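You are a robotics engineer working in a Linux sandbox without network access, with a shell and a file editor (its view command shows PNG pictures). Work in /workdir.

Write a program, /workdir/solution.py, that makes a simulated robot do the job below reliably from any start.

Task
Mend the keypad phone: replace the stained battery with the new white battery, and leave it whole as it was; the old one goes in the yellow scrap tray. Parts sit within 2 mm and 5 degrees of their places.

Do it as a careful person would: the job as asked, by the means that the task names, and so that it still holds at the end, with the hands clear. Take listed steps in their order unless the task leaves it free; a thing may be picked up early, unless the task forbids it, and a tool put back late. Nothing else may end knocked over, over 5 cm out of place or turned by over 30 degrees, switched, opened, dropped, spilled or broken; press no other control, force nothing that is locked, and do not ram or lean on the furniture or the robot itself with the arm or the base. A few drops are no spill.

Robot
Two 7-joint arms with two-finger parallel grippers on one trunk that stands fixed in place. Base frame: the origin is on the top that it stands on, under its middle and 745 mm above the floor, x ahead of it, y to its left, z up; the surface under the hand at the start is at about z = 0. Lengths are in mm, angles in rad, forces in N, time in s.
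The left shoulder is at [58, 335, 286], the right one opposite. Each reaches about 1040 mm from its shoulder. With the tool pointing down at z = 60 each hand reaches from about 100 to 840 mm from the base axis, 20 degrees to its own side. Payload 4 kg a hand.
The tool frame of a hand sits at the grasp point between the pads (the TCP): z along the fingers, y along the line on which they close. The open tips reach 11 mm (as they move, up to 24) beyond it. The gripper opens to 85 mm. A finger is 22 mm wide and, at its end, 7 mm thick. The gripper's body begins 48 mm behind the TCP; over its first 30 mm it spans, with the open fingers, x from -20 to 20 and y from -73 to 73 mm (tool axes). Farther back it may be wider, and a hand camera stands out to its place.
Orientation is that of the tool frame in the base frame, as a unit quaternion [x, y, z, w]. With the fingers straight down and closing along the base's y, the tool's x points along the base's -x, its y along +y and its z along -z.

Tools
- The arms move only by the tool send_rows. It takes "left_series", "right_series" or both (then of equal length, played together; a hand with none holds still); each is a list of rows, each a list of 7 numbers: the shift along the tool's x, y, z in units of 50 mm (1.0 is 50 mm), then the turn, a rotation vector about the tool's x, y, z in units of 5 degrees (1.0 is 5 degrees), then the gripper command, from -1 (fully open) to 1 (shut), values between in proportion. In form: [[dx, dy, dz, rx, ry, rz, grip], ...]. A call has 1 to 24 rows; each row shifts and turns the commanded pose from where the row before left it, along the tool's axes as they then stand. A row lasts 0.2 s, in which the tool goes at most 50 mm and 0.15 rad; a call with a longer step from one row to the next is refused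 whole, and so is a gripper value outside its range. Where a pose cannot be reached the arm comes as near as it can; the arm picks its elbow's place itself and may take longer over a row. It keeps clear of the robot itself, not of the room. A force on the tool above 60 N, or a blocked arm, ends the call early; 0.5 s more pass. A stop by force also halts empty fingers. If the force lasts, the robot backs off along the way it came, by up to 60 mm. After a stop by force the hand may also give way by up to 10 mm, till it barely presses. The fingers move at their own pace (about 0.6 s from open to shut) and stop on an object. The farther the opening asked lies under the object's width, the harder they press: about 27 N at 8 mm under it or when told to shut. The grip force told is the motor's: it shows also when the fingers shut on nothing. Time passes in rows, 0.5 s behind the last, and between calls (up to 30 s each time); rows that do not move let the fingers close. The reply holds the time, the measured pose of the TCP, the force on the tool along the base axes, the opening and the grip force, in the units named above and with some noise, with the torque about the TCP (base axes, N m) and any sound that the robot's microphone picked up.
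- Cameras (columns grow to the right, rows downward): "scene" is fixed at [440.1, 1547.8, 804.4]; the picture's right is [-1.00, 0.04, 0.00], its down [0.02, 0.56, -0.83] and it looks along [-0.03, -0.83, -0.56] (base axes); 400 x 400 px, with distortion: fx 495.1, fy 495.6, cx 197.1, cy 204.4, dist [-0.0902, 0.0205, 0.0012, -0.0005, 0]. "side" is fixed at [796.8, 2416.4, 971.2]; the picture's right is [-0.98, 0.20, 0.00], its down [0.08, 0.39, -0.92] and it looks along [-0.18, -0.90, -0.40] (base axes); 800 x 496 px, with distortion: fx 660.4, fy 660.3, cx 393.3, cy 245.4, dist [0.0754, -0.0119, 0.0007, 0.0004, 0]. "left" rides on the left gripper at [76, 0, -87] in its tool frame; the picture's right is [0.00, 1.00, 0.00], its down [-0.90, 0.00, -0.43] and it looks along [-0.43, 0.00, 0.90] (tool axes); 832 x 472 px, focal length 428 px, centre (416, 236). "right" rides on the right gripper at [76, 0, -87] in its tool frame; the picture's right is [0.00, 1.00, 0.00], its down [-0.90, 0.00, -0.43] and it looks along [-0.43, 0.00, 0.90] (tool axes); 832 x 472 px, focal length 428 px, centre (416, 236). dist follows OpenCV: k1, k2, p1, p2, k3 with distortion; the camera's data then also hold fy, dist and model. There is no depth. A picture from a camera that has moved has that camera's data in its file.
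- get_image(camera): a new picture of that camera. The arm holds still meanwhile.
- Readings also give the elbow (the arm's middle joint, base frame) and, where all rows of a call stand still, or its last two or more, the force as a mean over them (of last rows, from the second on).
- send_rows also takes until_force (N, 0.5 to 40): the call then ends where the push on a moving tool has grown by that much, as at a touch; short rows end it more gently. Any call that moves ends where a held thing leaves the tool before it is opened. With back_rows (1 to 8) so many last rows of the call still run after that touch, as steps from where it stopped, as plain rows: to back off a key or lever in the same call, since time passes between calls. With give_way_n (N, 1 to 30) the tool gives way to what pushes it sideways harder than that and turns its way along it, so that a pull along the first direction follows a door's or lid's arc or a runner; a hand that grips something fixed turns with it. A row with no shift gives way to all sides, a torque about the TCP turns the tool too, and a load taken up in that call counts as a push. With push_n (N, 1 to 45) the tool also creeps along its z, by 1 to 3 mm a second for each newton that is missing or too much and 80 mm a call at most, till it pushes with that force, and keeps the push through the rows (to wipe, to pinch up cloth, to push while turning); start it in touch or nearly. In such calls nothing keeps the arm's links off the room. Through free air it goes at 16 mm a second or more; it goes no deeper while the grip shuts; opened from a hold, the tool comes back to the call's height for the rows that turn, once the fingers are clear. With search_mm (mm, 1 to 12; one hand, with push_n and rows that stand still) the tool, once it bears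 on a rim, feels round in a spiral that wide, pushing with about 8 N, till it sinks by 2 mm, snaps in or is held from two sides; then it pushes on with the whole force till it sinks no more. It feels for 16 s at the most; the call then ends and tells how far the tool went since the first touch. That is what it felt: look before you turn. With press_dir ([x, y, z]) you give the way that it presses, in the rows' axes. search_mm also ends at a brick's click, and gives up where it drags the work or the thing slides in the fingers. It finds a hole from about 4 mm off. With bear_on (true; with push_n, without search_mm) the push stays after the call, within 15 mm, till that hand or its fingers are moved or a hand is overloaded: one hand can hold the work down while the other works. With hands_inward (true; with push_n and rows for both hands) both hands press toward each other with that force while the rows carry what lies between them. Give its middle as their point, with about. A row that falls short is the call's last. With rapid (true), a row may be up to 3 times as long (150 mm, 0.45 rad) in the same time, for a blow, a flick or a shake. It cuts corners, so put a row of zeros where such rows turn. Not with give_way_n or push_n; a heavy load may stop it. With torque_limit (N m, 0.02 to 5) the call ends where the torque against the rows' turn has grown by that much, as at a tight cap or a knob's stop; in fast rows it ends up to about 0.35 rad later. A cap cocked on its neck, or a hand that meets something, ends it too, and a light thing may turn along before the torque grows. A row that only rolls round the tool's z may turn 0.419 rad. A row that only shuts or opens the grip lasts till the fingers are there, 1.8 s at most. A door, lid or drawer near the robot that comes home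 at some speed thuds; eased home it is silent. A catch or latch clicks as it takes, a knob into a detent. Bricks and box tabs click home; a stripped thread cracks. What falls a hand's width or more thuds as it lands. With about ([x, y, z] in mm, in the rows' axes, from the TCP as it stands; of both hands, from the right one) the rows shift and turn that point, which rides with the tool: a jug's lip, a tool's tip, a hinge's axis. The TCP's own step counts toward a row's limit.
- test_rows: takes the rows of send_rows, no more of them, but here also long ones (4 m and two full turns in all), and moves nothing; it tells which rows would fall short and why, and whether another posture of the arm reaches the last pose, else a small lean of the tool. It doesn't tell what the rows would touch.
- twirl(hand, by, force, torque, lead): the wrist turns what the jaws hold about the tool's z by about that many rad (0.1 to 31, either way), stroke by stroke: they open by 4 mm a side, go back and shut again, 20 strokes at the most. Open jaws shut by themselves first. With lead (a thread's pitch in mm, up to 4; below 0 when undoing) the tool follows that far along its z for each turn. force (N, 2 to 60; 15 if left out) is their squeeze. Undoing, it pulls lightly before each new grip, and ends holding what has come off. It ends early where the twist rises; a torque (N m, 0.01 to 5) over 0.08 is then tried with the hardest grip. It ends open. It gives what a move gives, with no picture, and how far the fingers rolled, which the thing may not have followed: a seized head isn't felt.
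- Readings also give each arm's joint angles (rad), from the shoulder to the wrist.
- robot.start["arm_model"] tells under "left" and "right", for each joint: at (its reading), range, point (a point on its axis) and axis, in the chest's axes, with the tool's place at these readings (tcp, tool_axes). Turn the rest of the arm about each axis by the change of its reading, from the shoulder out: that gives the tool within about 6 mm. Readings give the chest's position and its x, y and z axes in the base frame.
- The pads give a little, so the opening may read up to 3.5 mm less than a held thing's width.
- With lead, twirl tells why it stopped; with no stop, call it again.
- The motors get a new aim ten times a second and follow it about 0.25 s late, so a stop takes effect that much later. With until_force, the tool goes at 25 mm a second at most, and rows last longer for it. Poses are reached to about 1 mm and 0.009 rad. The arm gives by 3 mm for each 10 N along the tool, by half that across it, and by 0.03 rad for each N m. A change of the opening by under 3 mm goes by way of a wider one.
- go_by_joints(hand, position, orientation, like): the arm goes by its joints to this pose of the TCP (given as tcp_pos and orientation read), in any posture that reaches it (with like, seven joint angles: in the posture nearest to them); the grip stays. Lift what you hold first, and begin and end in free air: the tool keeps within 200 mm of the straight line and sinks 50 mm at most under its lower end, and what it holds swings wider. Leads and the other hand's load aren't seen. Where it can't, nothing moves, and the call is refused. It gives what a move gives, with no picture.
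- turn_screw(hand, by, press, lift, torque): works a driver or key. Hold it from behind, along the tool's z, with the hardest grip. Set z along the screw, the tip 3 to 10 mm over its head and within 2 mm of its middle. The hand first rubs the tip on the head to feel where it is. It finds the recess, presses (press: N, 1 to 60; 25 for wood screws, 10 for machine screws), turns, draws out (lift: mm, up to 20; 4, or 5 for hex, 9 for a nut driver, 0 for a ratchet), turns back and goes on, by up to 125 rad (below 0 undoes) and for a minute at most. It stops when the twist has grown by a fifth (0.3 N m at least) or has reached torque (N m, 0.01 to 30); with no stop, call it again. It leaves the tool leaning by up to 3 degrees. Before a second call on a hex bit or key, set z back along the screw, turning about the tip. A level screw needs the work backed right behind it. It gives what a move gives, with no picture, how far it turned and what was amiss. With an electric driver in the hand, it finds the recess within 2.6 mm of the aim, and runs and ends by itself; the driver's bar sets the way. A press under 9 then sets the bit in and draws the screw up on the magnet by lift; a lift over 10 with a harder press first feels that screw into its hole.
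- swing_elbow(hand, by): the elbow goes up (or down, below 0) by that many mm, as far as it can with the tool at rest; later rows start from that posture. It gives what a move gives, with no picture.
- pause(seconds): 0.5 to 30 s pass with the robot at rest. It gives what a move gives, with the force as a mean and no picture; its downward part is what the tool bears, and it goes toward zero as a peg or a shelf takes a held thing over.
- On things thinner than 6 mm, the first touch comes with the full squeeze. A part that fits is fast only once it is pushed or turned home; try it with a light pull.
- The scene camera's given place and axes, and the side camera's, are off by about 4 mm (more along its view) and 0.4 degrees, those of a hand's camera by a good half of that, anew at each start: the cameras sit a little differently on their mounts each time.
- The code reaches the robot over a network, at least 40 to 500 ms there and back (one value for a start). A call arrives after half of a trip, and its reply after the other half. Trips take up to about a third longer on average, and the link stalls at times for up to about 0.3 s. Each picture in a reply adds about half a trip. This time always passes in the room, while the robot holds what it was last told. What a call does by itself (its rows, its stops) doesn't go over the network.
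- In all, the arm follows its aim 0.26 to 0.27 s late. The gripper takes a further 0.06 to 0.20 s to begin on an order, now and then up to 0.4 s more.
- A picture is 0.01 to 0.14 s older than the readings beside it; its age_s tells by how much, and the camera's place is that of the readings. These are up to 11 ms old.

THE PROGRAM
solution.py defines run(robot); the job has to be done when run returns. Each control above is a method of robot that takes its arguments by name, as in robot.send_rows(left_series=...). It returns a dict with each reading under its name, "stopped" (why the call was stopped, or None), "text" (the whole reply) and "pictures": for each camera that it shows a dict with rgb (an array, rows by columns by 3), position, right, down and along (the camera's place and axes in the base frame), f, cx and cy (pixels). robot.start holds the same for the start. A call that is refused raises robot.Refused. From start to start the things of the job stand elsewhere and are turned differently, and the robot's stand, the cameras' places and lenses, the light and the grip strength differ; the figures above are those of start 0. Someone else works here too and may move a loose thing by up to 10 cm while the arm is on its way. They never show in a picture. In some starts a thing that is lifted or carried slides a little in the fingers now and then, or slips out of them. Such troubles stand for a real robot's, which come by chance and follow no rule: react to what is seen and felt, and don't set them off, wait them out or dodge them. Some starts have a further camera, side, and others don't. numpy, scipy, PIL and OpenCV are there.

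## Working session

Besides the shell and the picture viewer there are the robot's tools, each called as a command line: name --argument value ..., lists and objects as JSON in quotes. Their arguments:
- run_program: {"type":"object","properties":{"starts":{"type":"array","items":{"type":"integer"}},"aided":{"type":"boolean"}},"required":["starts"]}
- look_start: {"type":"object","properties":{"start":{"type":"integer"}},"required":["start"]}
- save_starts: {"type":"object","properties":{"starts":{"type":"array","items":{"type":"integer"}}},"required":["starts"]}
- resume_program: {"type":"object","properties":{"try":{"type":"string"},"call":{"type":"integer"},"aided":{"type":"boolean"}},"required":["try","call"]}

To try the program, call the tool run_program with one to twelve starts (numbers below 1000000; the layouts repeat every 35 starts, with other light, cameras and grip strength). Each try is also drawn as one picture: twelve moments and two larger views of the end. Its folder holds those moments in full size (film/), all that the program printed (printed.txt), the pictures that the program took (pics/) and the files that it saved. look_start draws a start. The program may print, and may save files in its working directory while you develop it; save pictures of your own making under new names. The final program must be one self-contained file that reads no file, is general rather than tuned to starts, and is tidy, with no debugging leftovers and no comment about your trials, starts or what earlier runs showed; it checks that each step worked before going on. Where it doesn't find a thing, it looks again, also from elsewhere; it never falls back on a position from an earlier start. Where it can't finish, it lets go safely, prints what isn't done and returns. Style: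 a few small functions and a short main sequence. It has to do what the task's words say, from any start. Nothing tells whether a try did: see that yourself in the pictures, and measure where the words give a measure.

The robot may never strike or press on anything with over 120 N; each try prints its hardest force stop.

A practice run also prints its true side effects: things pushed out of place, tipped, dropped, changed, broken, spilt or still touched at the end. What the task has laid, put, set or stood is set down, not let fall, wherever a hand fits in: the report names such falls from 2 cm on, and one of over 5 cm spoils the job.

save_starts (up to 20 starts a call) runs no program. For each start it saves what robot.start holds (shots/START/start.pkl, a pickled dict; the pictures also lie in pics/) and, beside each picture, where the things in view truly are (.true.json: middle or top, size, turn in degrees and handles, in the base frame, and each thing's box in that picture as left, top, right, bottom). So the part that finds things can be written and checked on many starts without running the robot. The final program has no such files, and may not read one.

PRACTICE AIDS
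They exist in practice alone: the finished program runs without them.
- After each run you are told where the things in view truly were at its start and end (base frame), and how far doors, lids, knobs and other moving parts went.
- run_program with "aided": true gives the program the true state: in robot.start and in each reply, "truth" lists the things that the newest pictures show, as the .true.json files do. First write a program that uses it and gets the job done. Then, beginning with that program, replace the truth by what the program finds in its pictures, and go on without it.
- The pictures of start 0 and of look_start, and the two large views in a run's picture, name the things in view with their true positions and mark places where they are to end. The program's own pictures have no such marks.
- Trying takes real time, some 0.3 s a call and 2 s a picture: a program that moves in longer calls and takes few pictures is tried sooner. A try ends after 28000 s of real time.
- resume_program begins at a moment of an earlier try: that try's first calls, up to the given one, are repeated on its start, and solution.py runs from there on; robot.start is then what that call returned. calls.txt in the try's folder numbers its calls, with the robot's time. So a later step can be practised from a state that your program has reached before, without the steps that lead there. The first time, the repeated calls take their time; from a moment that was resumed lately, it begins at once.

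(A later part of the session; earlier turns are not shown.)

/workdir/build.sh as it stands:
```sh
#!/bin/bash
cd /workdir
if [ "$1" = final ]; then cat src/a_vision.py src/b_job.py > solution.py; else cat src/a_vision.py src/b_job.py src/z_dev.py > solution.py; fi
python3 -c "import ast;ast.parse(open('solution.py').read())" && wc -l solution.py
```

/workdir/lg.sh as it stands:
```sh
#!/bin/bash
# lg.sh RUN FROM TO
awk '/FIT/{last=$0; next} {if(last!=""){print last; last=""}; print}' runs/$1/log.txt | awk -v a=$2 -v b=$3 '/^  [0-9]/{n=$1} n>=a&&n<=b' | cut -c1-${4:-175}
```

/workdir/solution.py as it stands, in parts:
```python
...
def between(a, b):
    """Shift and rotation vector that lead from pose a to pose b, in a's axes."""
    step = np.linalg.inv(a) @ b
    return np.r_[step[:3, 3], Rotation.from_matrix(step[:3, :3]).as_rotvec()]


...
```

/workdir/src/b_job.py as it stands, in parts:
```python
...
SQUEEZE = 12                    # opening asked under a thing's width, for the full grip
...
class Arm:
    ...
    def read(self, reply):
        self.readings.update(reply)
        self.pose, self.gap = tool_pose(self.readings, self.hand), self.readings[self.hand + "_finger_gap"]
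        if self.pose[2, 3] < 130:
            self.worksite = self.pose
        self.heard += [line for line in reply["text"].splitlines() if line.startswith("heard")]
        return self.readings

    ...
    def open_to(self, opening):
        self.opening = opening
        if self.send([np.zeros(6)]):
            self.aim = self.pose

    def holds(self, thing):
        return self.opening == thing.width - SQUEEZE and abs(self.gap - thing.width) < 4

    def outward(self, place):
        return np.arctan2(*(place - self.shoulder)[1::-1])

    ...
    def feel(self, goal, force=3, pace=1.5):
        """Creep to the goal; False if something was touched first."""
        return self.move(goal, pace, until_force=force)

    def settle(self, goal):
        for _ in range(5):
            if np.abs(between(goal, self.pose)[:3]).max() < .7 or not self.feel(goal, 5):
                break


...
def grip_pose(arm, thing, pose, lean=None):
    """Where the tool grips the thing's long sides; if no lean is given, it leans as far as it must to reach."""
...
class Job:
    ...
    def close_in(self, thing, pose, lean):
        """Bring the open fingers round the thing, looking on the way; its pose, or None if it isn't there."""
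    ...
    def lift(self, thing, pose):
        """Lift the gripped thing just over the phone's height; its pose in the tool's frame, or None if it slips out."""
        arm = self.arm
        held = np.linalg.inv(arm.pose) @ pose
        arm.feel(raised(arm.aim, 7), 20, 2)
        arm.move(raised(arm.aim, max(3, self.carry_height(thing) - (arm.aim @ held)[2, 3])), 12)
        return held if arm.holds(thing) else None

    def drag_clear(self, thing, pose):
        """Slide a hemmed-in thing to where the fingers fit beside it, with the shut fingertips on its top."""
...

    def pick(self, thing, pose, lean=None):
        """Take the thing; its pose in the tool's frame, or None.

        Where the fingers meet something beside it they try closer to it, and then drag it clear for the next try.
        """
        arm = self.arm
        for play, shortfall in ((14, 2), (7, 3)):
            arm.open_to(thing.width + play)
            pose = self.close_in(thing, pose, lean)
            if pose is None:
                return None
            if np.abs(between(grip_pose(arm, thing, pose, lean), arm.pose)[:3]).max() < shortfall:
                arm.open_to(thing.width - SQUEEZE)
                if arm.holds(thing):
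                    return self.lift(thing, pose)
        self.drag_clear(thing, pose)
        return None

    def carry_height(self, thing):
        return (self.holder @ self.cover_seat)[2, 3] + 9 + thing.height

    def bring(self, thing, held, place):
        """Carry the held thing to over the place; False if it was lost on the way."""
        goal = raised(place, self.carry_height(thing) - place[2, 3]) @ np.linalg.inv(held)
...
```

run_program --starts '[3,11,12,14,15,16,17,18,19,20,25,6]' --aided true

```text
start 3: the program ran to its end; ended at 381 s after 258 calls; force stops 0; side effects: none; picture: runs/025_start3/film.png
truly, at the start (base frame, mm): white battery middle [443.0, 658.0, 16.0], turned -149.0 degrees; keypad phone middle [463.0, 520.0, 30.0], turned -135.0 degrees; red battery cover middle [463.0, 520.0, 35.0], turned -135.0 degrees; yellow scrap tray top [325.0, 396.0, 4.0], turned -135.0 degrees; iron phone holder middle [463.0, 520.0, 15.0], turned -135.0 degrees; scrap tray middle [325.0, 396.0, 14.0], turned -135.0 degrees; battery rest middle [443.0, 658.0, 7.0], turned -149.0 degrees; battery leaflet middle [709.0, 423.0, 133.0], turned -123.0 degrees
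truly, at the end (base frame, mm): white battery middle [457.0, 513.0, 34.0], turned -135.0 degrees; keypad phone middle [463.0, 520.0, 30.0], turned -135.0 degrees; red battery cover middle [463.0, 520.0, 35.0], turned -135.0 degrees; stained battery middle [345.0, 403.0, 7.0], turned -137.0 degrees; yellow scrap tray top [325.0, 396.0, 4.0], turned -135.0 degrees; iron phone holder middle [463.0, 520.0, 15.0], turned -135.0 degrees; battery rest middle [440.0, 658.0, 7.0], turned -151.0 degrees; scrap tray middle [325.0, 396.0, 14.0], turned -135.0 degrees; battery leaflet middle [709.0, 423.0, 133.0], turned -123.0 degrees; small yellow plug middle [771.0, 769.0, 4.0], turned -135.0 degrees

start 11: the program ran to its end; ended at 352 s after 196 calls; force stops 0; side effects: none; picture: runs/025_start11/film.png
truly, at the start (base frame, mm): white battery middle [434.0, 661.0, 16.0], turned -148.0 degrees; keypad phone middle [463.0, 520.0, 30.0], turned -135.0 degrees; red battery cover middle [463.0, 520.0, 35.0], turned -135.0 degrees; yellow scrap tray top [325.0, 396.0, 4.0], turned -135.0 degrees; iron phone holder middle [463.0, 520.0, 15.0], turned -135.0 degrees; battery rest middle [434.0, 661.0, 7.0], turned -148.0 degrees; scrap tray middle [325.0, 396.0, 14.0], turned -135.0 degrees; battery leaflet middle [702.0, 387.0, 133.0], turned -117.0 degrees
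truly, at the end (base frame, mm): white battery middle [457.0, 513.0, 34.0], turned -135.0 degrees; keypad phone middle [463.0, 520.0, 30.0], turned -135.0 degrees; red battery cover middle [463.0, 520.0, 35.0], turned -135.0 degrees; stained battery middle [347.0, 401.0, 7.0], turned -133.0 degrees; yellow scrap tray top [325.0, 396.0, 4.0], turned -135.0 degrees; iron phone holder middle [463.0, 520.0, 15.0], turned -135.0 degrees; battery rest middle [433.0, 660.0, 7.0], turned -146.0 degrees; scrap tray middle [325.0, 396.0, 14.0], turned -135.0 degrees; battery leaflet middle [702.0, 387.0, 133.0], turned -117.0 degrees; small yellow plug middle [771.0, 769.0, 4.0], turned -135.0 degrees

start 12: the program ran to its end; ended at 418 s after 236 calls; force stops 0; side effects: none; picture: runs/025_start12/film.png
truly, at the start (base frame, mm): white battery middle [587.0, 497.0, 16.0], turned -150.0 degrees; keypad phone middle [463.0, 520.0, 30.0], turned -135.0 degrees; red battery cover middle [463.0, 520.0, 35.0], turned -135.0 degrees; yellow scrap tray top [325.0, 396.0, 4.0], turned -135.0 degrees; iron phone holder middle [463.0, 520.0, 15.0], turned -135.0 degrees; battery rest middle [587.0, 497.0, 7.0], turned -150.0 degrees; scrap tray middle [325.0, 396.0, 14.0], turned -135.0 degrees; battery leaflet middle [670.0, 330.0, 133.0], turned -128.0 degrees
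truly, at the end (base frame, mm): white battery middle [457.0, 514.0, 34.0], turned -135.0 degrees; keypad phone middle [463.0, 520.0, 30.0], turned -135.0 degrees; red battery cover middle [463.0, 520.0, 35.0], turned -135.0 degrees; stained battery middle [326.0, 396.0, 7.0], turned -136.0 degrees; yellow scrap tray top [324.0, 395.0, 4.0], turned -136.0 degrees; iron phone holder middle [463.0, 520.0, 15.0], turned -135.0 degrees; battery rest middle [586.0, 491.0, 7.0], turned -150.0 degrees; scrap tray middle [324.0, 395.0, 14.0], turned -136.0 degrees; battery leaflet middle [670.0, 330.0, 133.0], turned -128.0 degrees; small yellow plug middle [771.0, 769.0, 4.0], turned -135.0 degrees

start 14: the program ran to its end; ended at 466 s after 235 calls; force stops 0; side effects: none; picture: runs/025_start14/film.png
truly, at the start (base frame, mm): white battery middle [606.0, 640.0, 16.0], turned -99.0 degrees; keypad phone middle [463.0, 520.0, 30.0], turned -135.0 degrees; red battery cover middle [463.0, 520.0, 35.0], turned -135.0 degrees; yellow scrap tray top [325.0, 396.0, 4.0], turned -135.0 degrees; iron phone holder middle [463.0, 520.0, 15.0], turned -135.0 degrees; battery leaflet middle [563.0, 353.0, 133.0], turned -137.0 degrees; battery rest middle [606.0, 640.0, 7.0], turned -99.0 degrees; scrap tray middle [325.0, 396.0, 14.0], turned -135.0 degrees
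truly, at the end (base frame, mm): white battery middle [457.0, 514.0, 34.0], turned -135.0 degrees; keypad phone middle [463.0, 520.0, 30.0], turned -135.0 degrees; red battery cover middle [463.0, 520.0, 35.0], turned -135.0 degrees; stained battery middle [325.0, 395.0, 7.0], turned -143.0 degrees; yellow scrap tray top [323.0, 395.0, 4.0], turned -135.0 degrees; iron phone holder middle [463.0, 520.0, 15.0], turned -135.0 degrees; battery leaflet middle [563.0, 353.0, 133.0], turned -137.0 degrees; scrap tray middle [323.0, 395.0, 14.0], turned -135.0 degrees; battery rest middle [606.0, 640.0, 7.0], turned -99.0 degrees; small yellow plug middle [771.0, 769.0, 4.0], turned -135.0 degrees

start 15: the program ran to its end; ended at 395 s after 250 calls; force stops 0; side effects: none; picture: runs/025_start15/film.png
truly, at the start (base frame, mm): white battery middle [577.0, 663.0, 16.0], turned -124.0 degrees; keypad phone middle [463.0, 520.0, 30.0], turned -135.0 degrees; red battery cover middle [463.0, 520.0, 35.0], turned -135.0 degrees; yellow scrap tray top [325.0, 396.0, 4.0], turned -135.0 degrees; iron phone holder middle [463.0, 520.0, 15.0], turned -135.0 degrees; battery rest middle [577.0, 663.0, 7.0], turned -124.0 degrees; scrap tray middle [325.0, 396.0, 14.0], turned -135.0 degrees; battery leaflet middle [705.0, 429.0, 133.0], turned -136.0 degrees
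truly, at the end (base frame, mm): white battery middle [457.0, 513.0, 34.0], turned -135.0 degrees; keypad phone middle [463.0, 520.0, 30.0], turned -135.0 degrees; red battery cover middle [463.0, 520.0, 35.0], turned -135.0 degrees; stained battery middle [325.0, 395.0, 7.0], turned -135.0 degrees; yellow scrap tray top [325.0, 396.0, 4.0], turned -135.0 degrees; iron phone holder middle [463.0, 520.0, 15.0], turned -135.0 degrees; scrap tray middle [325.0, 396.0, 14.0], turned -135.0 degrees; battery rest middle [577.0, 663.0, 7.0], turned -124.0 degrees; battery leaflet middle [705.0, 429.0, 133.0], turned -136.0 degrees; small yellow plug middle [771.0, 769.0, 4.0], turned -135.0 degrees

start 16: the program ran to its end; ended at 549 s after 253 calls; force stops 0; side effects: none; picture: runs/025_start16/film.png
truly, at the start (base frame, mm): white battery middle [613.0, 642.0, 16.0], turned -127.0 degrees; keypad phone middle [463.0, 520.0, 30.0], turned -135.0 degrees; red battery cover middle [463.0, 520.0, 35.0], turned -135.0 degrees; yellow scrap tray top [325.0, 396.0, 4.0], turned -135.0 degrees; iron phone holder middle [463.0, 520.0, 15.0], turned -135.0 degrees; scrap tray middle [325.0, 396.0, 14.0], turned -135.0 degrees; battery leaflet middle [656.0, 387.0, 133.0], turned -146.0 degrees; battery rest middle [613.0, 642.0, 7.0], turned -127.0 degrees
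truly, at the end (base frame, mm): white battery middle [457.0, 514.0, 34.0], turned -135.0 degrees; keypad phone middle [463.0, 520.0, 30.0], turned -135.0 degrees; red battery cover middle [463.0, 520.0, 35.0], turned -135.0 degrees; stained battery middle [323.0, 395.0, 7.0], turned -135.0 degrees; yellow scrap tray top [325.0, 396.0, 4.0], turned -135.0 degrees; iron phone holder middle [463.0, 520.0, 15.0], turned -135.0 degrees; battery leaflet middle [656.0, 387.0, 133.0], turned -146.0 degrees; scrap tray middle [325.0, 396.0, 14.0], turned -135.0 degrees; battery rest middle [613.0, 642.0, 7.0], turned -127.0 degrees; small yellow plug middle [771.0, 769.0, 4.0], turned -135.0 degrees

start 17: the program ran to its end; ended at 522 s after 298 calls; force stops 0; side effects: none; picture: runs/025_start17/film.png
truly, at the start (base frame, mm): white battery middle [560.0, 697.0, 16.0], turned -146.0 degrees; keypad phone middle [463.0, 520.0, 30.0], turned -135.0 degrees; red battery cover middle [463.0, 520.0, 35.0], turned -135.0 degrees; yellow scrap tray top [325.0, 396.0, 4.0], turned -135.0 degrees; iron phone holder middle [463.0, 520.0, 15.0], turned -135.0 degrees; battery rest middle [560.0, 697.0, 7.0], turned -146.0 degrees; scrap tray middle [325.0, 396.0, 14.0], turned -135.0 degrees; battery leaflet middle [593.0, 319.0, 133.0], turned -116.0 degrees
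truly, at the end (base frame, mm): white battery middle [457.0, 514.0, 34.0], turned -135.0 degrees; keypad phone middle [463.0, 520.0, 30.0], turned -135.0 degrees; red battery cover middle [463.0, 520.0, 35.0], turned -135.0 degrees; stained battery middle [323.0, 393.0, 7.0], turned -132.0 degrees; yellow scrap tray top [324.0, 395.0, 4.0], turned -135.0 degrees; iron phone holder middle [463.0, 520.0, 15.0], turned -135.0 degrees; battery leaflet middle [593.0, 319.0, 133.0], turned -116.0 degrees; scrap tray middle [324.0, 395.0, 14.0], turned -135.0 degrees; battery rest middle [560.0, 697.0, 7.0], turned -146.0 degrees; small yellow plug middle [771.0, 769.0, 4.0], turned -135.0 degrees

start 18: the program ran to its end; ended at 468 s after 290 calls; force stops 0; side effects: none; picture: runs/025_start18/film.png
truly, at the start (base frame, mm): white battery middle [617.0, 650.0, 16.0], turned -164.0 degrees; keypad phone middle [463.0, 520.0, 30.0], turned -135.0 degrees; red battery cover middle [463.0, 520.0, 35.0], turned -135.0 degrees; yellow scrap tray top [325.0, 396.0, 4.0], turned -135.0 degrees; iron phone holder middle [463.0, 520.0, 15.0], turned -135.0 degrees; battery leaflet middle [668.0, 380.0, 133.0], turned -122.0 degrees; battery rest middle [617.0, 650.0, 7.0], turned -164.0 degrees; scrap tray middle [325.0, 396.0, 14.0], turned -135.0 degrees
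truly, at the end (base frame, mm): white battery middle [458.0, 512.0, 34.0], turned -135.0 degrees; keypad phone middle [464.0, 519.0, 30.0], turned -135.0 degrees; red battery cover middle [464.0, 519.0, 35.0], turned -135.0 degrees; stained battery middle [325.0, 396.0, 7.0], turned -135.0 degrees; yellow scrap tray top [325.0, 396.0, 4.0], turned -135.0 degrees; iron phone holder middle [464.0, 519.0, 15.0], turned -135.0 degrees; scrap tray middle [325.0, 396.0, 14.0], turned -135.0 degrees; battery leaflet middle [668.0, 380.0, 133.0], turned -122.0 degrees; battery rest middle [618.0, 650.0, 7.0], turned -163.0 degrees; small yellow plug middle [771.0, 769.0, 4.0], turned -135.0 degrees

start 19: the program ran to its end; ended at 491 s after 255 calls; force stops 0; side effects: none; picture: runs/025_start19/film.png
truly, at the start (base frame, mm): white battery middle [553.0, 712.0, 16.0], turned -113.0 degrees; keypad phone middle [463.0, 520.0, 30.0], turned -135.0 degrees; red battery cover middle [463.0, 520.0, 35.0], turned -135.0 degrees; yellow scrap tray top [325.0, 396.0, 4.0], turned -135.0 degrees; battery leaflet middle [620.0, 416.0, 133.0], turned -137.0 degrees; iron phone holder middle [463.0, 520.0, 15.0], turned -135.0 degrees; battery rest middle [553.0, 712.0, 7.0], turned -113.0 degrees; scrap tray middle [325.0, 396.0, 14.0], turned -135.0 degrees
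truly, at the end (base frame, mm): white battery middle [457.0, 514.0, 34.0], turned -135.0 degrees; keypad phone middle [463.0, 520.0, 30.0], turned -135.0 degrees; red battery cover middle [463.0, 520.0, 35.0], turned -135.0 degrees; stained battery middle [343.0, 408.0, 7.0], turned -140.0 degrees; yellow scrap tray top [325.0, 396.0, 4.0], turned -135.0 degrees; iron phone holder middle [463.0, 520.0, 15.0], turned -135.0 degrees; battery leaflet middle [620.0, 416.0, 133.0], turned -137.0 degrees; scrap tray middle [325.0, 396.0, 14.0], turned -135.0 degrees; battery rest middle [553.0, 712.0, 7.0], turned -113.0 degrees; small yellow plug middle [771.0, 769.0, 4.0], turned -135.0 degrees

start 20: the program ran to its end; ended at 468 s after 280 calls; force stops 0; side effects: none; picture: runs/025_start20/film.png
truly, at the start (base frame, mm): white battery middle [466.0, 668.0, 16.0], turned -122.0 degrees; keypad phone middle [463.0, 520.0, 30.0], turned -135.0 degrees; red battery cover middle [463.0, 520.0, 35.0], turned -135.0 degrees; yellow scrap tray top [325.0, 396.0, 4.0], turned -135.0 degrees; iron phone holder middle [463.0, 520.0, 15.0], turned -135.0 degrees; battery rest middle [466.0, 668.0, 7.0], turned -122.0 degrees; battery leaflet middle [653.0, 372.0, 133.0], turned -134.0 degrees; scrap tray middle [325.0, 396.0, 14.0], turned -135.0 degrees
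truly, at the end (base frame, mm): white battery middle [457.0, 513.0, 34.0], turned -135.0 degrees; keypad phone middle [463.0, 520.0, 30.0], turned -135.0 degrees; red battery cover middle [463.0, 520.0, 35.0], turned -135.0 degrees; stained battery middle [325.0, 397.0, 7.0], turned -135.0 degrees; yellow scrap tray top [325.0, 396.0, 4.0], turned -135.0 degrees; iron phone holder middle [463.0, 520.0, 15.0], turned -135.0 degrees; battery rest middle [466.0, 668.0, 7.0], turned -122.0 degrees; battery leaflet middle [653.0, 372.0, 133.0], turned -134.0 degrees; scrap tray middle [325.0, 396.0, 14.0], turned -135.0 degrees; small yellow plug middle [771.0, 769.0, 4.0], turned -135.0 degrees

start 25: the program ran to its end; ended at 374 s after 246 calls; force stops 0; side effects: none; picture: runs/025_start25/film.png
truly, at the start (base frame, mm): white battery middle [404.0, 636.0, 16.0], turned -161.0 degrees; keypad phone middle [463.0, 520.0, 30.0], turned -135.0 degrees; red battery cover middle [463.0, 520.0, 35.0], turned -135.0 degrees; yellow scrap tray top [325.0, 396.0, 4.0], turned -135.0 degrees; iron phone holder middle [463.0, 520.0, 15.0], turned -135.0 degrees; battery rest middle [404.0, 636.0, 7.0], turned -161.0 degrees; scrap tray middle [325.0, 396.0, 14.0], turned -135.0 degrees; battery leaflet middle [680.0, 312.0, 133.0], turned -151.0 degrees
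truly, at the end (base frame, mm): white battery middle [457.0, 514.0, 34.0], turned -135.0 degrees; keypad phone middle [463.0, 520.0, 30.0], turned -135.0 degrees; red battery cover middle [463.0, 520.0, 35.0], turned -135.0 degrees; stained battery middle [342.0, 401.0, 7.0], turned -130.0 degrees; yellow scrap tray top [325.0, 396.0, 4.0], turned -135.0 degrees; iron phone holder middle [463.0, 520.0, 15.0], turned -135.0 degrees; battery rest middle [405.0, 637.0, 6.0], turned -161.0 degrees; scrap tray middle [325.0, 396.0, 14.0], turned -135.0 degrees; battery leaflet middle [680.0, 312.0, 133.0], turned -151.0 degrees; small yellow plug middle [771.0, 769.0, 4.0], turned -135.0 degrees

start 6: the program ran to its end; ended at 392 s after 230 calls; force stops 0; side effects: none; picture: runs/025_start6/film.png
truly, at the start (base frame, mm): white battery middle [813.0, -454.0, 16.0], turned 125.0 degrees; keypad phone middle [626.0, -428.0, 30.0], turned 135.0 degrees; red battery cover middle [626.0, -428.0, 35.0], turned 135.0 degrees; yellow scrap tray top [502.0, -290.0, 4.0], turned 135.0 degrees; battery leaflet middle [457.0, -624.0, 133.0], turned 115.0 degrees; scrap tray middle [502.0, -290.0, 14.0], turned 135.0 degrees; iron phone holder middle [626.0, -428.0, 15.0], turned 135.0 degrees
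truly, at the end (base frame, mm): white battery middle [619.0, -421.0, 34.0], turned 135.0 degrees; keypad phone middle [626.0, -428.0, 30.0], turned 135.0 degrees; red battery cover middle [626.0, -428.0, 35.0], turned 135.0 degrees; stained battery middle [499.0, -287.0, 7.0], turned 134.0 degrees; yellow scrap tray top [502.0, -290.0, 4.0], turned 135.0 degrees; iron phone holder middle [626.0, -428.0, 15.0], turned 135.0 degrees; scrap tray middle [502.0, -290.0, 14.0], turned 135.0 degrees; battery rest middle [813.0, -454.0, 7.0], turned 125.0 degrees; battery leaflet middle [457.0, -624.0, 133.0], turned 115.0 degrees; small yellow plug middle [875.0, -736.0, 4.0], turned 135.0 degrees
```

```bash
cd /workdir && python3 scan.py 025; mkdir -p backup/src_025 && cp src/*.py backup/src_025/; ./build.sh final; awk 'length>125' solution.py | wc -l; python3 -m pyflakes solution.py 2>&1 | head; sed -n 270,330p solution.py
```

```text
3 | 41:DROP-c 42:AGAIN | 76:DROP-s 77:AGAIN | 98:DROP-w 99:AGAIN 110:TOUCH-pick 111:TOUCH-pick 117:TOUCH-pick 118:TOUCH-pick 122:DRAG 126:AGAIN 149:in-w | 170:DROP-c 171:AGAIN 182:TOUCH-pick 183:TOUCH-pick 191:TOUCH-pick 192:TOUCH-pick 196:DRAG 200:AGAIN 211:TOUCH-pick 212:TOUCH-pick 220:TOUCH-pick 221:TOUCH-pick 225:DRAG 229:AGAIN 248:in-c | [258]
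6 | 42:DROP-c 43:AGAIN | 82:DROP-s 83:AGAIN 89:AGAIN | 125:DROP-w 126:AGAIN 144:in-w(slid [0.0, -0.7, 1.7, -0.0, -3.5, 0.1]) | 166:DROP-c 167:AGAIN 180:TOUCH-pick 181:TOUCH-pick 189:TOUCH-pick 190:TOUCH-pick 194:DRAG 198:AGAIN 220:in-c | [230]
11 | 42:DROP-c 43:AGAIN 65:TOUCH-pick 66:TOUCH-pick | 92:DROP-s 93:AGAIN | 112:DROP-w 113:AGAIN 135:in-w | 156:DROP-c 157:AGAIN 168:TOUCH-pick 169:TOUCH-pick 177:TOUCH-pick 178:TOUCH-pick 186:in-c | [196]
12 | 42:DROP-c 43:AGAIN | 77:DROP-s 78:AGAIN 89:AGAIN | 127:DROP-w 128:AGAIN 139:TOUCH-pick 140:TOUCH-pick 148:TOUCH-pick 149:TOUCH-pick 153:DRAG 157:AGAIN 176:in-w | 189:AGAIN 207:DROP-c 208:AGAIN 226:in-c | [236]
14 | 41:DROP-c 42:AGAIN 53:TOUCH-pick 54:TOUCH-pick 62:TOUCH-pick 63:TOUCH-pick 67:DRAG 71:AGAIN | 108:DROP-s 109:AGAIN 115:AGAIN | 151:DROP-w 152:AGAIN 163:AGAIN 183:in-w | 205:DROP-c 206:AGAIN 225:in-c(slid [-0.2, -0.0, 0.0, 4.0, -0.2, -0.2]) | [235]
15 | 45:DROP-c 46:AGAIN | 84:DROP-s 85:AGAIN 91:AGAIN | 132:DROP-w 133:AGAIN 151:LOST 153:AGAIN 170:LOST 171:AGAIN 192:in-w | 216:DROP-c 217:AGAIN 235:in-c 240:in-c | [250]
16 | 41:DROP-c 42:AGAIN | 80:DROP-s 81:AGAIN 87:AGAIN | 125:DROP-w 126:AGAIN 152:in-w | 175:DROP-c 176:AGAIN 185:UPSIDEDOWN-c 222:TIPPED 224:AGAIN 243:in-c | [253]
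17 | 41:DROP-c 42:AGAIN | 76:DROP-s 77:AGAIN 83:AGAIN | 118:DROP-w 119:AGAIN 138:in-w | 160:DROP-c 161:AGAIN 172:TOUCH-pick 173:TOUCH-pick 181:TOUCH-pick 182:TOUCH-pick 187:DRAG 191:AGAIN 204:TOUCH-pick 205:TOUCH-pick 213:TOUCH-pick 214:TOUCH-pick 219:DRAG 223:AGAIN 236:TOUCH-pick 237:TOUCH-pick 245:TOUCH-pick 246:TOUCH-pick 251:DRAG 255:AGAIN 268:TOUCH-pick 269:TOUCH-pick 277:TOUCH-pick 288:in-c(slid [-0.7, 2.0, -0.1, -3.2, -0.2, 0.2]) | [298]
18 | 43:DROP-c 44:AGAIN 48:UPSIDEDOWN-c 56:AGAIN 69:UPSIDEDOWN-c 106:TIPPED 108:AGAIN | 144:DROP-s 145:AGAIN 151:AGAIN | 188:DROP-w 189:AGAIN 208:in-w | 230:DROP-c 231:AGAIN 250:in-c 256:AGAIN 275:in-c 280:in-c | [290]
19 | 43:DROP-c 44:AGAIN 48:UPSIDEDOWN-c 83:TIPPED 85:AGAIN 96:AGAIN | 132:DROP-s 133:AGAIN | 152:DROP-w 153:AGAIN 164:TOUCH-pick 165:TOUCH-pick 173:TOUCH-pick 174:TOUCH-pick 178:DRAG 182:AGAIN 202:in-w | 225:DROP-c 226:AGAIN 237:TOUCH-pick 238:TOUCH-pick 245:in-c(slid [0.0, 1.7, -1.0, 0.0, 0.0, 0.0]) | [255]
20 | 43:DROP-c 44:AGAIN 55:TOUCH-pick 56:TOUCH-pick 64:TOUCH-pick 65:TOUCH-pick 69:DRAG 73:AGAIN 84:AGAIN 95:TOUCH-pick 96:TOUCH-pick | 128:DROP-s 129:AGAIN 135:AGAIN | 174:DROP-w 175:AGAIN 195:in-w | 208:AGAIN 233:DROP-c 234:AGAIN 251:LOST 252:AGAIN 270:in-c | [280]
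25 | 44:DROP-c 45:AGAIN | 82:DROP-s 83:AGAIN | 103:DROP-w 104:AGAIN 115:TOUCH-pick 116:TOUCH-pick 124:TOUCH-pick 125:TOUCH-pick 129:DRAG 134:AGAIN 156:in-w | 169:AGAIN 188:DROP-c 189:AGAIN 200:TOUCH-pick 201:TOUCH-pick 209:TOUCH-pick 210:TOUCH-pick 214:DRAG 218:AGAIN 236:in-c | [246]
822 solution.py
3
python3.13: No module named pyflakes
            finds.append((peak, frame @ motion(*np.multiply(cell, step) - radius)))
            cv2.circle(score, cell, round(thing.width / step), -2, cv2.FILLED)
    poses = [pose for _, pose in sorted(finds, key=lambda find: -find[0])]
    return poses[0], next(pose for pose in poses if np.linalg.norm((pose - poses[0])[:2, 3]) > .9 * thing.width)


def tilt_of(pose):
    return np.arccos(np.clip(pose[2, 2], -1, 1))


def levelled(pose):
    return motion(*pose[:3, 3], yaw=yaw_of(pose))


def raised(pose, by):
    return motion(z=by) @ pose


def upturned(thing, pose):
    """The pose of the thing's other face."""
    return pose @ motion(z=-thing.height, roll=np.pi)


def measure(views, thing, guess):
    """The thing's pose near the guess, or None where the views don't show it there; a level one is preferred."""
    best, least = None, 0
    for start, free, needed in ((levelled(guess), LEVEL, .65), (guess, LOOSE, .65 if views[1:] else .8)):
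        for reaches in (NEAR, FAR):
            pose, match = fit(views, thing, start, free, reaches) if least < 1 else (None, 0)
            if match > max(least, needed) and tilt_of(pose) < .8 and right_way_round(views, thing, pose) is pose:
                best, least = pose, match + .04
    return best if best is not None and np.linalg.norm(between(guess, best)[:2]) < 25 else None


def remeasure(views, thing, pose, leeway):
    """The thing's pose if it is still within leeway of this one; leaning on another thing, it may be half hidden."""
    seen = measure(views, thing, pose)
    if seen is not None and np.linalg.norm(between(pose, seen)[:2]) < leeway:
        return seen
    return (pose if seen is None else seen) if tilt_of(pose) > .08 else None


def showing(views, thing, pose):
    return [view for view in views if view.shows(carry(pose, outline(thing)[0])).mean() > .7]


def confirm(views, thing, guess):
    """The thing's pose near a rough guess if two views show its outline and its marks there, else None."""
    views = showing(views, thing, guess)
    for start in (fit(views, thing, guess, LEVEL)[0], guess) if len(views) > 1 else ():
        pose = measure(views, thing, right_way_round(views, thing, start))
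        if pose is None:
            continue
        if not thing.marks or likeness(views, thing, pose) > .7 and likeness(views, thing, pose, True) > .35:
            return pose
    return None


def recognise(views, thing, middle, radius):
    """The thing's pose within radius of middle and at about its height, or None."""
    for rise in (0, 18, -14):
```

```bash
cd /workdir && ./lg.sh 025_start17 160 290 150 | grep "FOUND\|drag_clear" | cut -c1-150;  ./lg.sh 025_start3 170 240 150 | grep "FOUND\|drag_clear" | cut -c1-150; ./lg.sh 025_start18 245 260 170
```

```text
     FOUND cover [418.80 546.84 20.19 -38.18 -0.01 44.90] TRUE [420.0, 545.0, 17.0] -135.0 38
  185 t313.7 travel<drag_clear<pick n1 411.4 556.4 65.4 -37.3 -0.1 44.9 f 1 gap 34.1 
  186 t315.5 travel<drag_clear<pick n5 419.1 547.2 64.7 0.0 0.1 45.0 f 1 gap 34.1 
  187 t317.0 open_to<drag_clear<pick n1 419.0 547.4 64.4 0.1 -0.0 45.0 f 0 gap 0.2 
  188 t319.8 feel<drag_clear<pick n13 418.5 546.9 46.2 0.1 -0.0 45.0 f 1 gap 0.2 ['stopped in row 10 TOUCH']
  189 t324.2 drag_clear<pick n18 408.5 591.0 24.1 0.0 0.0 45.0 f 6 gap 0.2 
  190 t325.7 drag_clear<pick n4 406.1 592.4 52.4 0.1 -0.0 45.0 f 1 gap 0.2 
     FOUND cover [419.07 545.01 20.62 -39.24 0.19 45.34] TRUE [420.0, 543.0, 17.0] -135.0 39
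  217 t377.3 travel<drag_clear<pick n1 409.7 553.9 66.0 -38.8 -0.0 45.3 f 1 gap 34.0 
  218 t379.0 travel<drag_clear<pick n5 419.4 544.9 65.7 -0.3 -0.0 46.1 f 0 gap 34.0 
  219 t380.4 open_to<drag_clear<pick n1 419.3 544.9 65.5 0.0 0.0 45.9 f 1 gap 0.2 
  220 t383.0 feel<drag_clear<pick n13 419.5 545.3 48.2 0.0 0.0 45.9 f 1 gap 0.2 ['stopped in row 9 TOUCH']
  221 t387.5 drag_clear<pick n19 408.4 586.6 23.8 -0.3 -0.0 45.9 f 5 gap 0.2 
  222 t388.9 drag_clear<pick n3 407.8 587.9 52.0 -0.2 -0.1 45.9 f 0 gap 0.2 
     FOUND cover [418.76 546.79 19.99 -37.11 0.14 44.71] TRUE [420.0, 545.0, 17.0] -135.0 37
  249 t438.4 travel<drag_clear<pick n1 410.4 556.3 64.0 -36.4 0.0 44.8 f 1 gap 33.8 
  250 t440.1 travel<drag_clear<pick n5 419.2 547.1 63.7 -0.3 -0.0 45.2 f 1 gap 33.8 
  251 t441.4 open_to<drag_clear<pick n1 418.8 546.4 63.7 -0.1 0.0 45.2 f 1 gap 0.0 
  252 t444.2 feel<drag_clear<pick n13 418.4 546.6 46.4 -0.1 0.0 45.2 f 0 gap 0.0 ['stopped in row 10 TOUCH']
  253 t448.7 drag_clear<pick n19 408.0 588.4 24.0 -0.3 -0.0 45.2 f 3 gap 0.0 
  254 t450.3 drag_clear<pick n4 407.4 589.0 52.4 -0.0 -0.1 45.2 f 1 gap 0.0 
     FOUND cover [418.72 545.30 19.88 -38.53 0.33 44.74] TRUE [420.0, 544.0, 17.0] -135.0 38
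     FOUND cover [391.84 547.38 8.10 -0.85 -0.34 47.88] TRUE [392.0, 548.0, 4.0] -132.0 0
  194 t295.6 travel<drag_clear<pick n1 391.9 546.5 51.4 -0.0 -0.1 47.8 f 1 gap 53.0 
  195 t296.4 travel<drag_clear<pick n1 392.1 547.4 51.3 0.0 0.0 47.9 f 1 gap 53.0 
  196 t297.6 open_to<drag_clear<pick n1 392.1 547.4 51.1 0.0 0.0 47.9 f 1 gap 0.0 
  197 t300.3 feel<drag_clear<pick n13 391.2 547.3 31.0 0.0 0.0 47.9 f 1 gap 0.0 ['stopped in row 11 TOUCH']
  198 t303.3 drag_clear<pick n12 375.6 572.6 31.0 0.0 0.0 47.9 f 4 gap 0.0 
  199 t304.7 drag_clear<pick n4 375.5 572.4 60.4 -0.0 -0.1 47.9 f 1 gap 0.0 
     FOUND cover [384.86 559.58 7.37 0.00 0.00 48.12] TRUE [384.0, 560.0, 4.0] -132.0 0
  223 t335.2 travel<drag_clear<pick n1 384.6 559.6 52.3 0.3 0.0 48.0 f 2 gap 53.0 
  224 t335.9 travel<drag_clear<pick n1 384.4 559.8 51.8 0.3 0.1 48.0 f 1 gap 53.0 
  225 t337.4 open_to<drag_clear<pick n1 384.7 559.8 51.6 0.3 0.1 48.0 f 1 gap 0.1 
  226 t340.2 feel<drag_clear<pick n13 385.0 559.6 31.2 0.3 0.1 48.0 f 1 gap 0.1 ['stopped in row 11 TOUCH']
  227 t342.2 drag_clear<pick n7 380.3 573.8 31.1 0.3 0.1 48.0 f 3 gap 0.1 
  228 t343.6 drag_clear<pick n4 380.2 574.1 59.5 0.3 0.1 48.0 f 2 gap 0.1 
     FOUND cover [382.31 568.60 7.77 0.00 0.00 48.07] TRUE [382.0, 569.0, 4.0] -132.0 0
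  245 t415.4 open_to<pick n1 376.6 560.1 24.4 -0.1 0.3 38.4 f 1 gap 46.0 
  246 t416.9 feel<lift<pick n4 376.9 560.2 31.7 -0.2 0.2 38.4 f 1 gap 46.0 
  247 t418.3 lift<pick n4 376.5 561.9 71.5 -0.2 0.2 38.4 f 1 gap 46.0 
  248 t419.9 travel<bring<insert<fit_cover n5 461.9 520.1 73.1 -0.2 0.2 44.7 f 1 gap 46.0 
  249 LOOK insert<fit_cover 
     FIT holder [249] free3 match 0.85 [462.65 519.26 14.02 0.00 0.00 44.56] TRUE [463.0, 520.0, 15.0] -135.0 0
  250 LOOK insert<fit_cover 
     FIT cover [250] free4 match 1.00 [462.38 520.31 57.00 0.00 0.00 44.30] TRUE [462.0, 521.0, 52.0] -135.0 0
     INHAND cover [0.54 0.14 16.10 0.17 0.19 0.37] was [0.31 -0.52 16.48 0.14 0.29 0.11]
  251 t421.5 feel<insert<fit_cover n3 462.0 519.4 66.9 -0.2 0.2 45.2 f 1 gap 46.0 
  252 t422.7 feel<insert<fit_cover n3 462.5 518.9 63.1 -0.3 0.2 45.2 f 1 gap 46.0 
  253 t424.3 feel<insert<fit_cover n10 460.5 521.4 61.0 -0.1 0.1 45.3 f 5 gap 34.1 ['heard: snap', 'stopped in row 5 TOUCH']
  254 t425.7 insert<fit_cover n4 462.9 519.6 65.9 -0.3 0.1 45.2 f 1 gap 34.0 
  255 LOOK insert<fit_cover 
  256 t427.1 travel<find<find_again n3 460.8 518.4 169.2 -0.3 0.1 45.2 f 1 gap 34.0 
  257 t429.5 travel<find<find_again n9 463.5 518.2 169.3 -0.0 -2.9 -21.4 f 2 gap 34.0 
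  258 LOOK find<find_again 
  259 t432.7 travel<find<find_again n12 463.4 518.5 169.7 0.1 -2.7 70.0 f 0 gap 34.0 
  260 LOOK find<find_again 
     FIT cover [258, 260] free6 match 0.95 [464.06 518.56 39.26 -0.93 -0.49 44.63] TRUE [464.0, 519.0, 35.0] -135.0 0
     FOUND cover [464.17 518.53 39.12 0.00 0.00 44.73] TRUE [464.0, 519.0, 35.0] -135.0 0
```

```bash
cd /workdir && python3 - <<'E'
p='src/b_job.py'
s=open(p).read()
old=s[s.index("    def pick(self"):s.index("    def carry_height")]
new='''    def pick(self, thing, pose, lean=None):
        """Take the thing; its pose in the tool's frame, or None.

        Where the fingers meet something beside it they close in on it, and failing that drag it clear for the next try.
        """
        arm = self.arm
        arm.open_to(thing.width + 14)
        pose = self.close_in(thing, pose, lean)
        if pose is None:
            return None
        grip = grip_pose(arm, thing, pose, lean)
        for play in (7, 2):
            if arm.distance(grip) > 2:
                arm.open_to(thing.width + play)
                arm.settle(grip)
        if arm.distance(grip) < 3:
            arm.open_to(thing.width - SQUEEZE)
            if arm.holds(thing):
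                return self.lift(thing, pose)
        self.drag_clear(thing, pose)
        return None

'''
s=s.replace(old,new)
a='''            if np.abs(between(goal, self.pose)[:3]).max() < .7 or not self.feel(goal, 5):'''
assert a in s
s=s.replace(a,'''            if self.distance(goal) < .7 or not self.feel(goal, 5):''')
s=s.replace('''    def outward(self, place):''','''    def distance(self, goal):
        return np.abs(between(goal, self.pose)[:3]).max()

    def outward(self, place):''')
open(p,'w').write(s)
E
./build.sh && python3 mkresume.py 025_start17 cover >> solution.py; sed -n 158,163p runs/025_start17/calls.txt
```

```text
899 solution.py
158 272.5 s send_rows
159 274.8 s send_rows
160 276.1 s send_rows
161 277.6 s send_rows
162 280.2 s send_rows
163 280.4 s get_image
```

resume_program --try "025_start17" --call 160 --aided true

```text
start 17: the program crashed; ended at 280 s after 1 calls; force stops 0; side effects: none; picture: runs/026_start17/film.png
truly, at the start (base frame, mm): white battery middle [560.0, 697.0, 16.0], turned -146.0 degrees; keypad phone middle [463.0, 520.0, 30.0], turned -135.0 degrees; red battery cover middle [463.0, 520.0, 35.0], turned -135.0 degrees; yellow scrap tray top [325.0, 396.0, 4.0], turned -135.0 degrees; iron phone holder middle [463.0, 520.0, 15.0], turned -135.0 degrees; battery rest middle [560.0, 697.0, 7.0], turned -146.0 degrees; scrap tray middle [325.0, 396.0, 14.0], turned -135.0 degrees; battery leaflet middle [593.0, 319.0, 133.0], turned -116.0 degrees
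truly, at the end (base frame, mm): white battery middle [560.0, 697.0, 16.0], turned -146.0 degrees; keypad phone middle [463.0, 520.0, 30.0], turned -135.0 degrees; red battery cover middle [358.0, 578.0, 4.0], turned -135.0 degrees; stained battery middle [457.0, 513.0, 34.0], turned -135.0 degrees; yellow scrap tray top [325.0, 396.0, 4.0], turned -135.0 degrees; scrap tray middle [325.0, 396.0, 14.0], turned -135.0 degrees; iron phone holder middle [463.0, 520.0, 15.0], turned -135.0 degrees; battery leaflet middle [593.0, 319.0, 133.0], turned -116.0 degrees; battery rest middle [560.0, 697.0, 7.0], turned -146.0 degrees
Traceback (most recent call last):
  File "solution.py", line 917, in run
    job.transfer(thing, job.find_again(thing, a.worksite), put)
                                              ^^^^^^^^^^
AttributeError: 'Arm' object has no attribute 'worksite'
```

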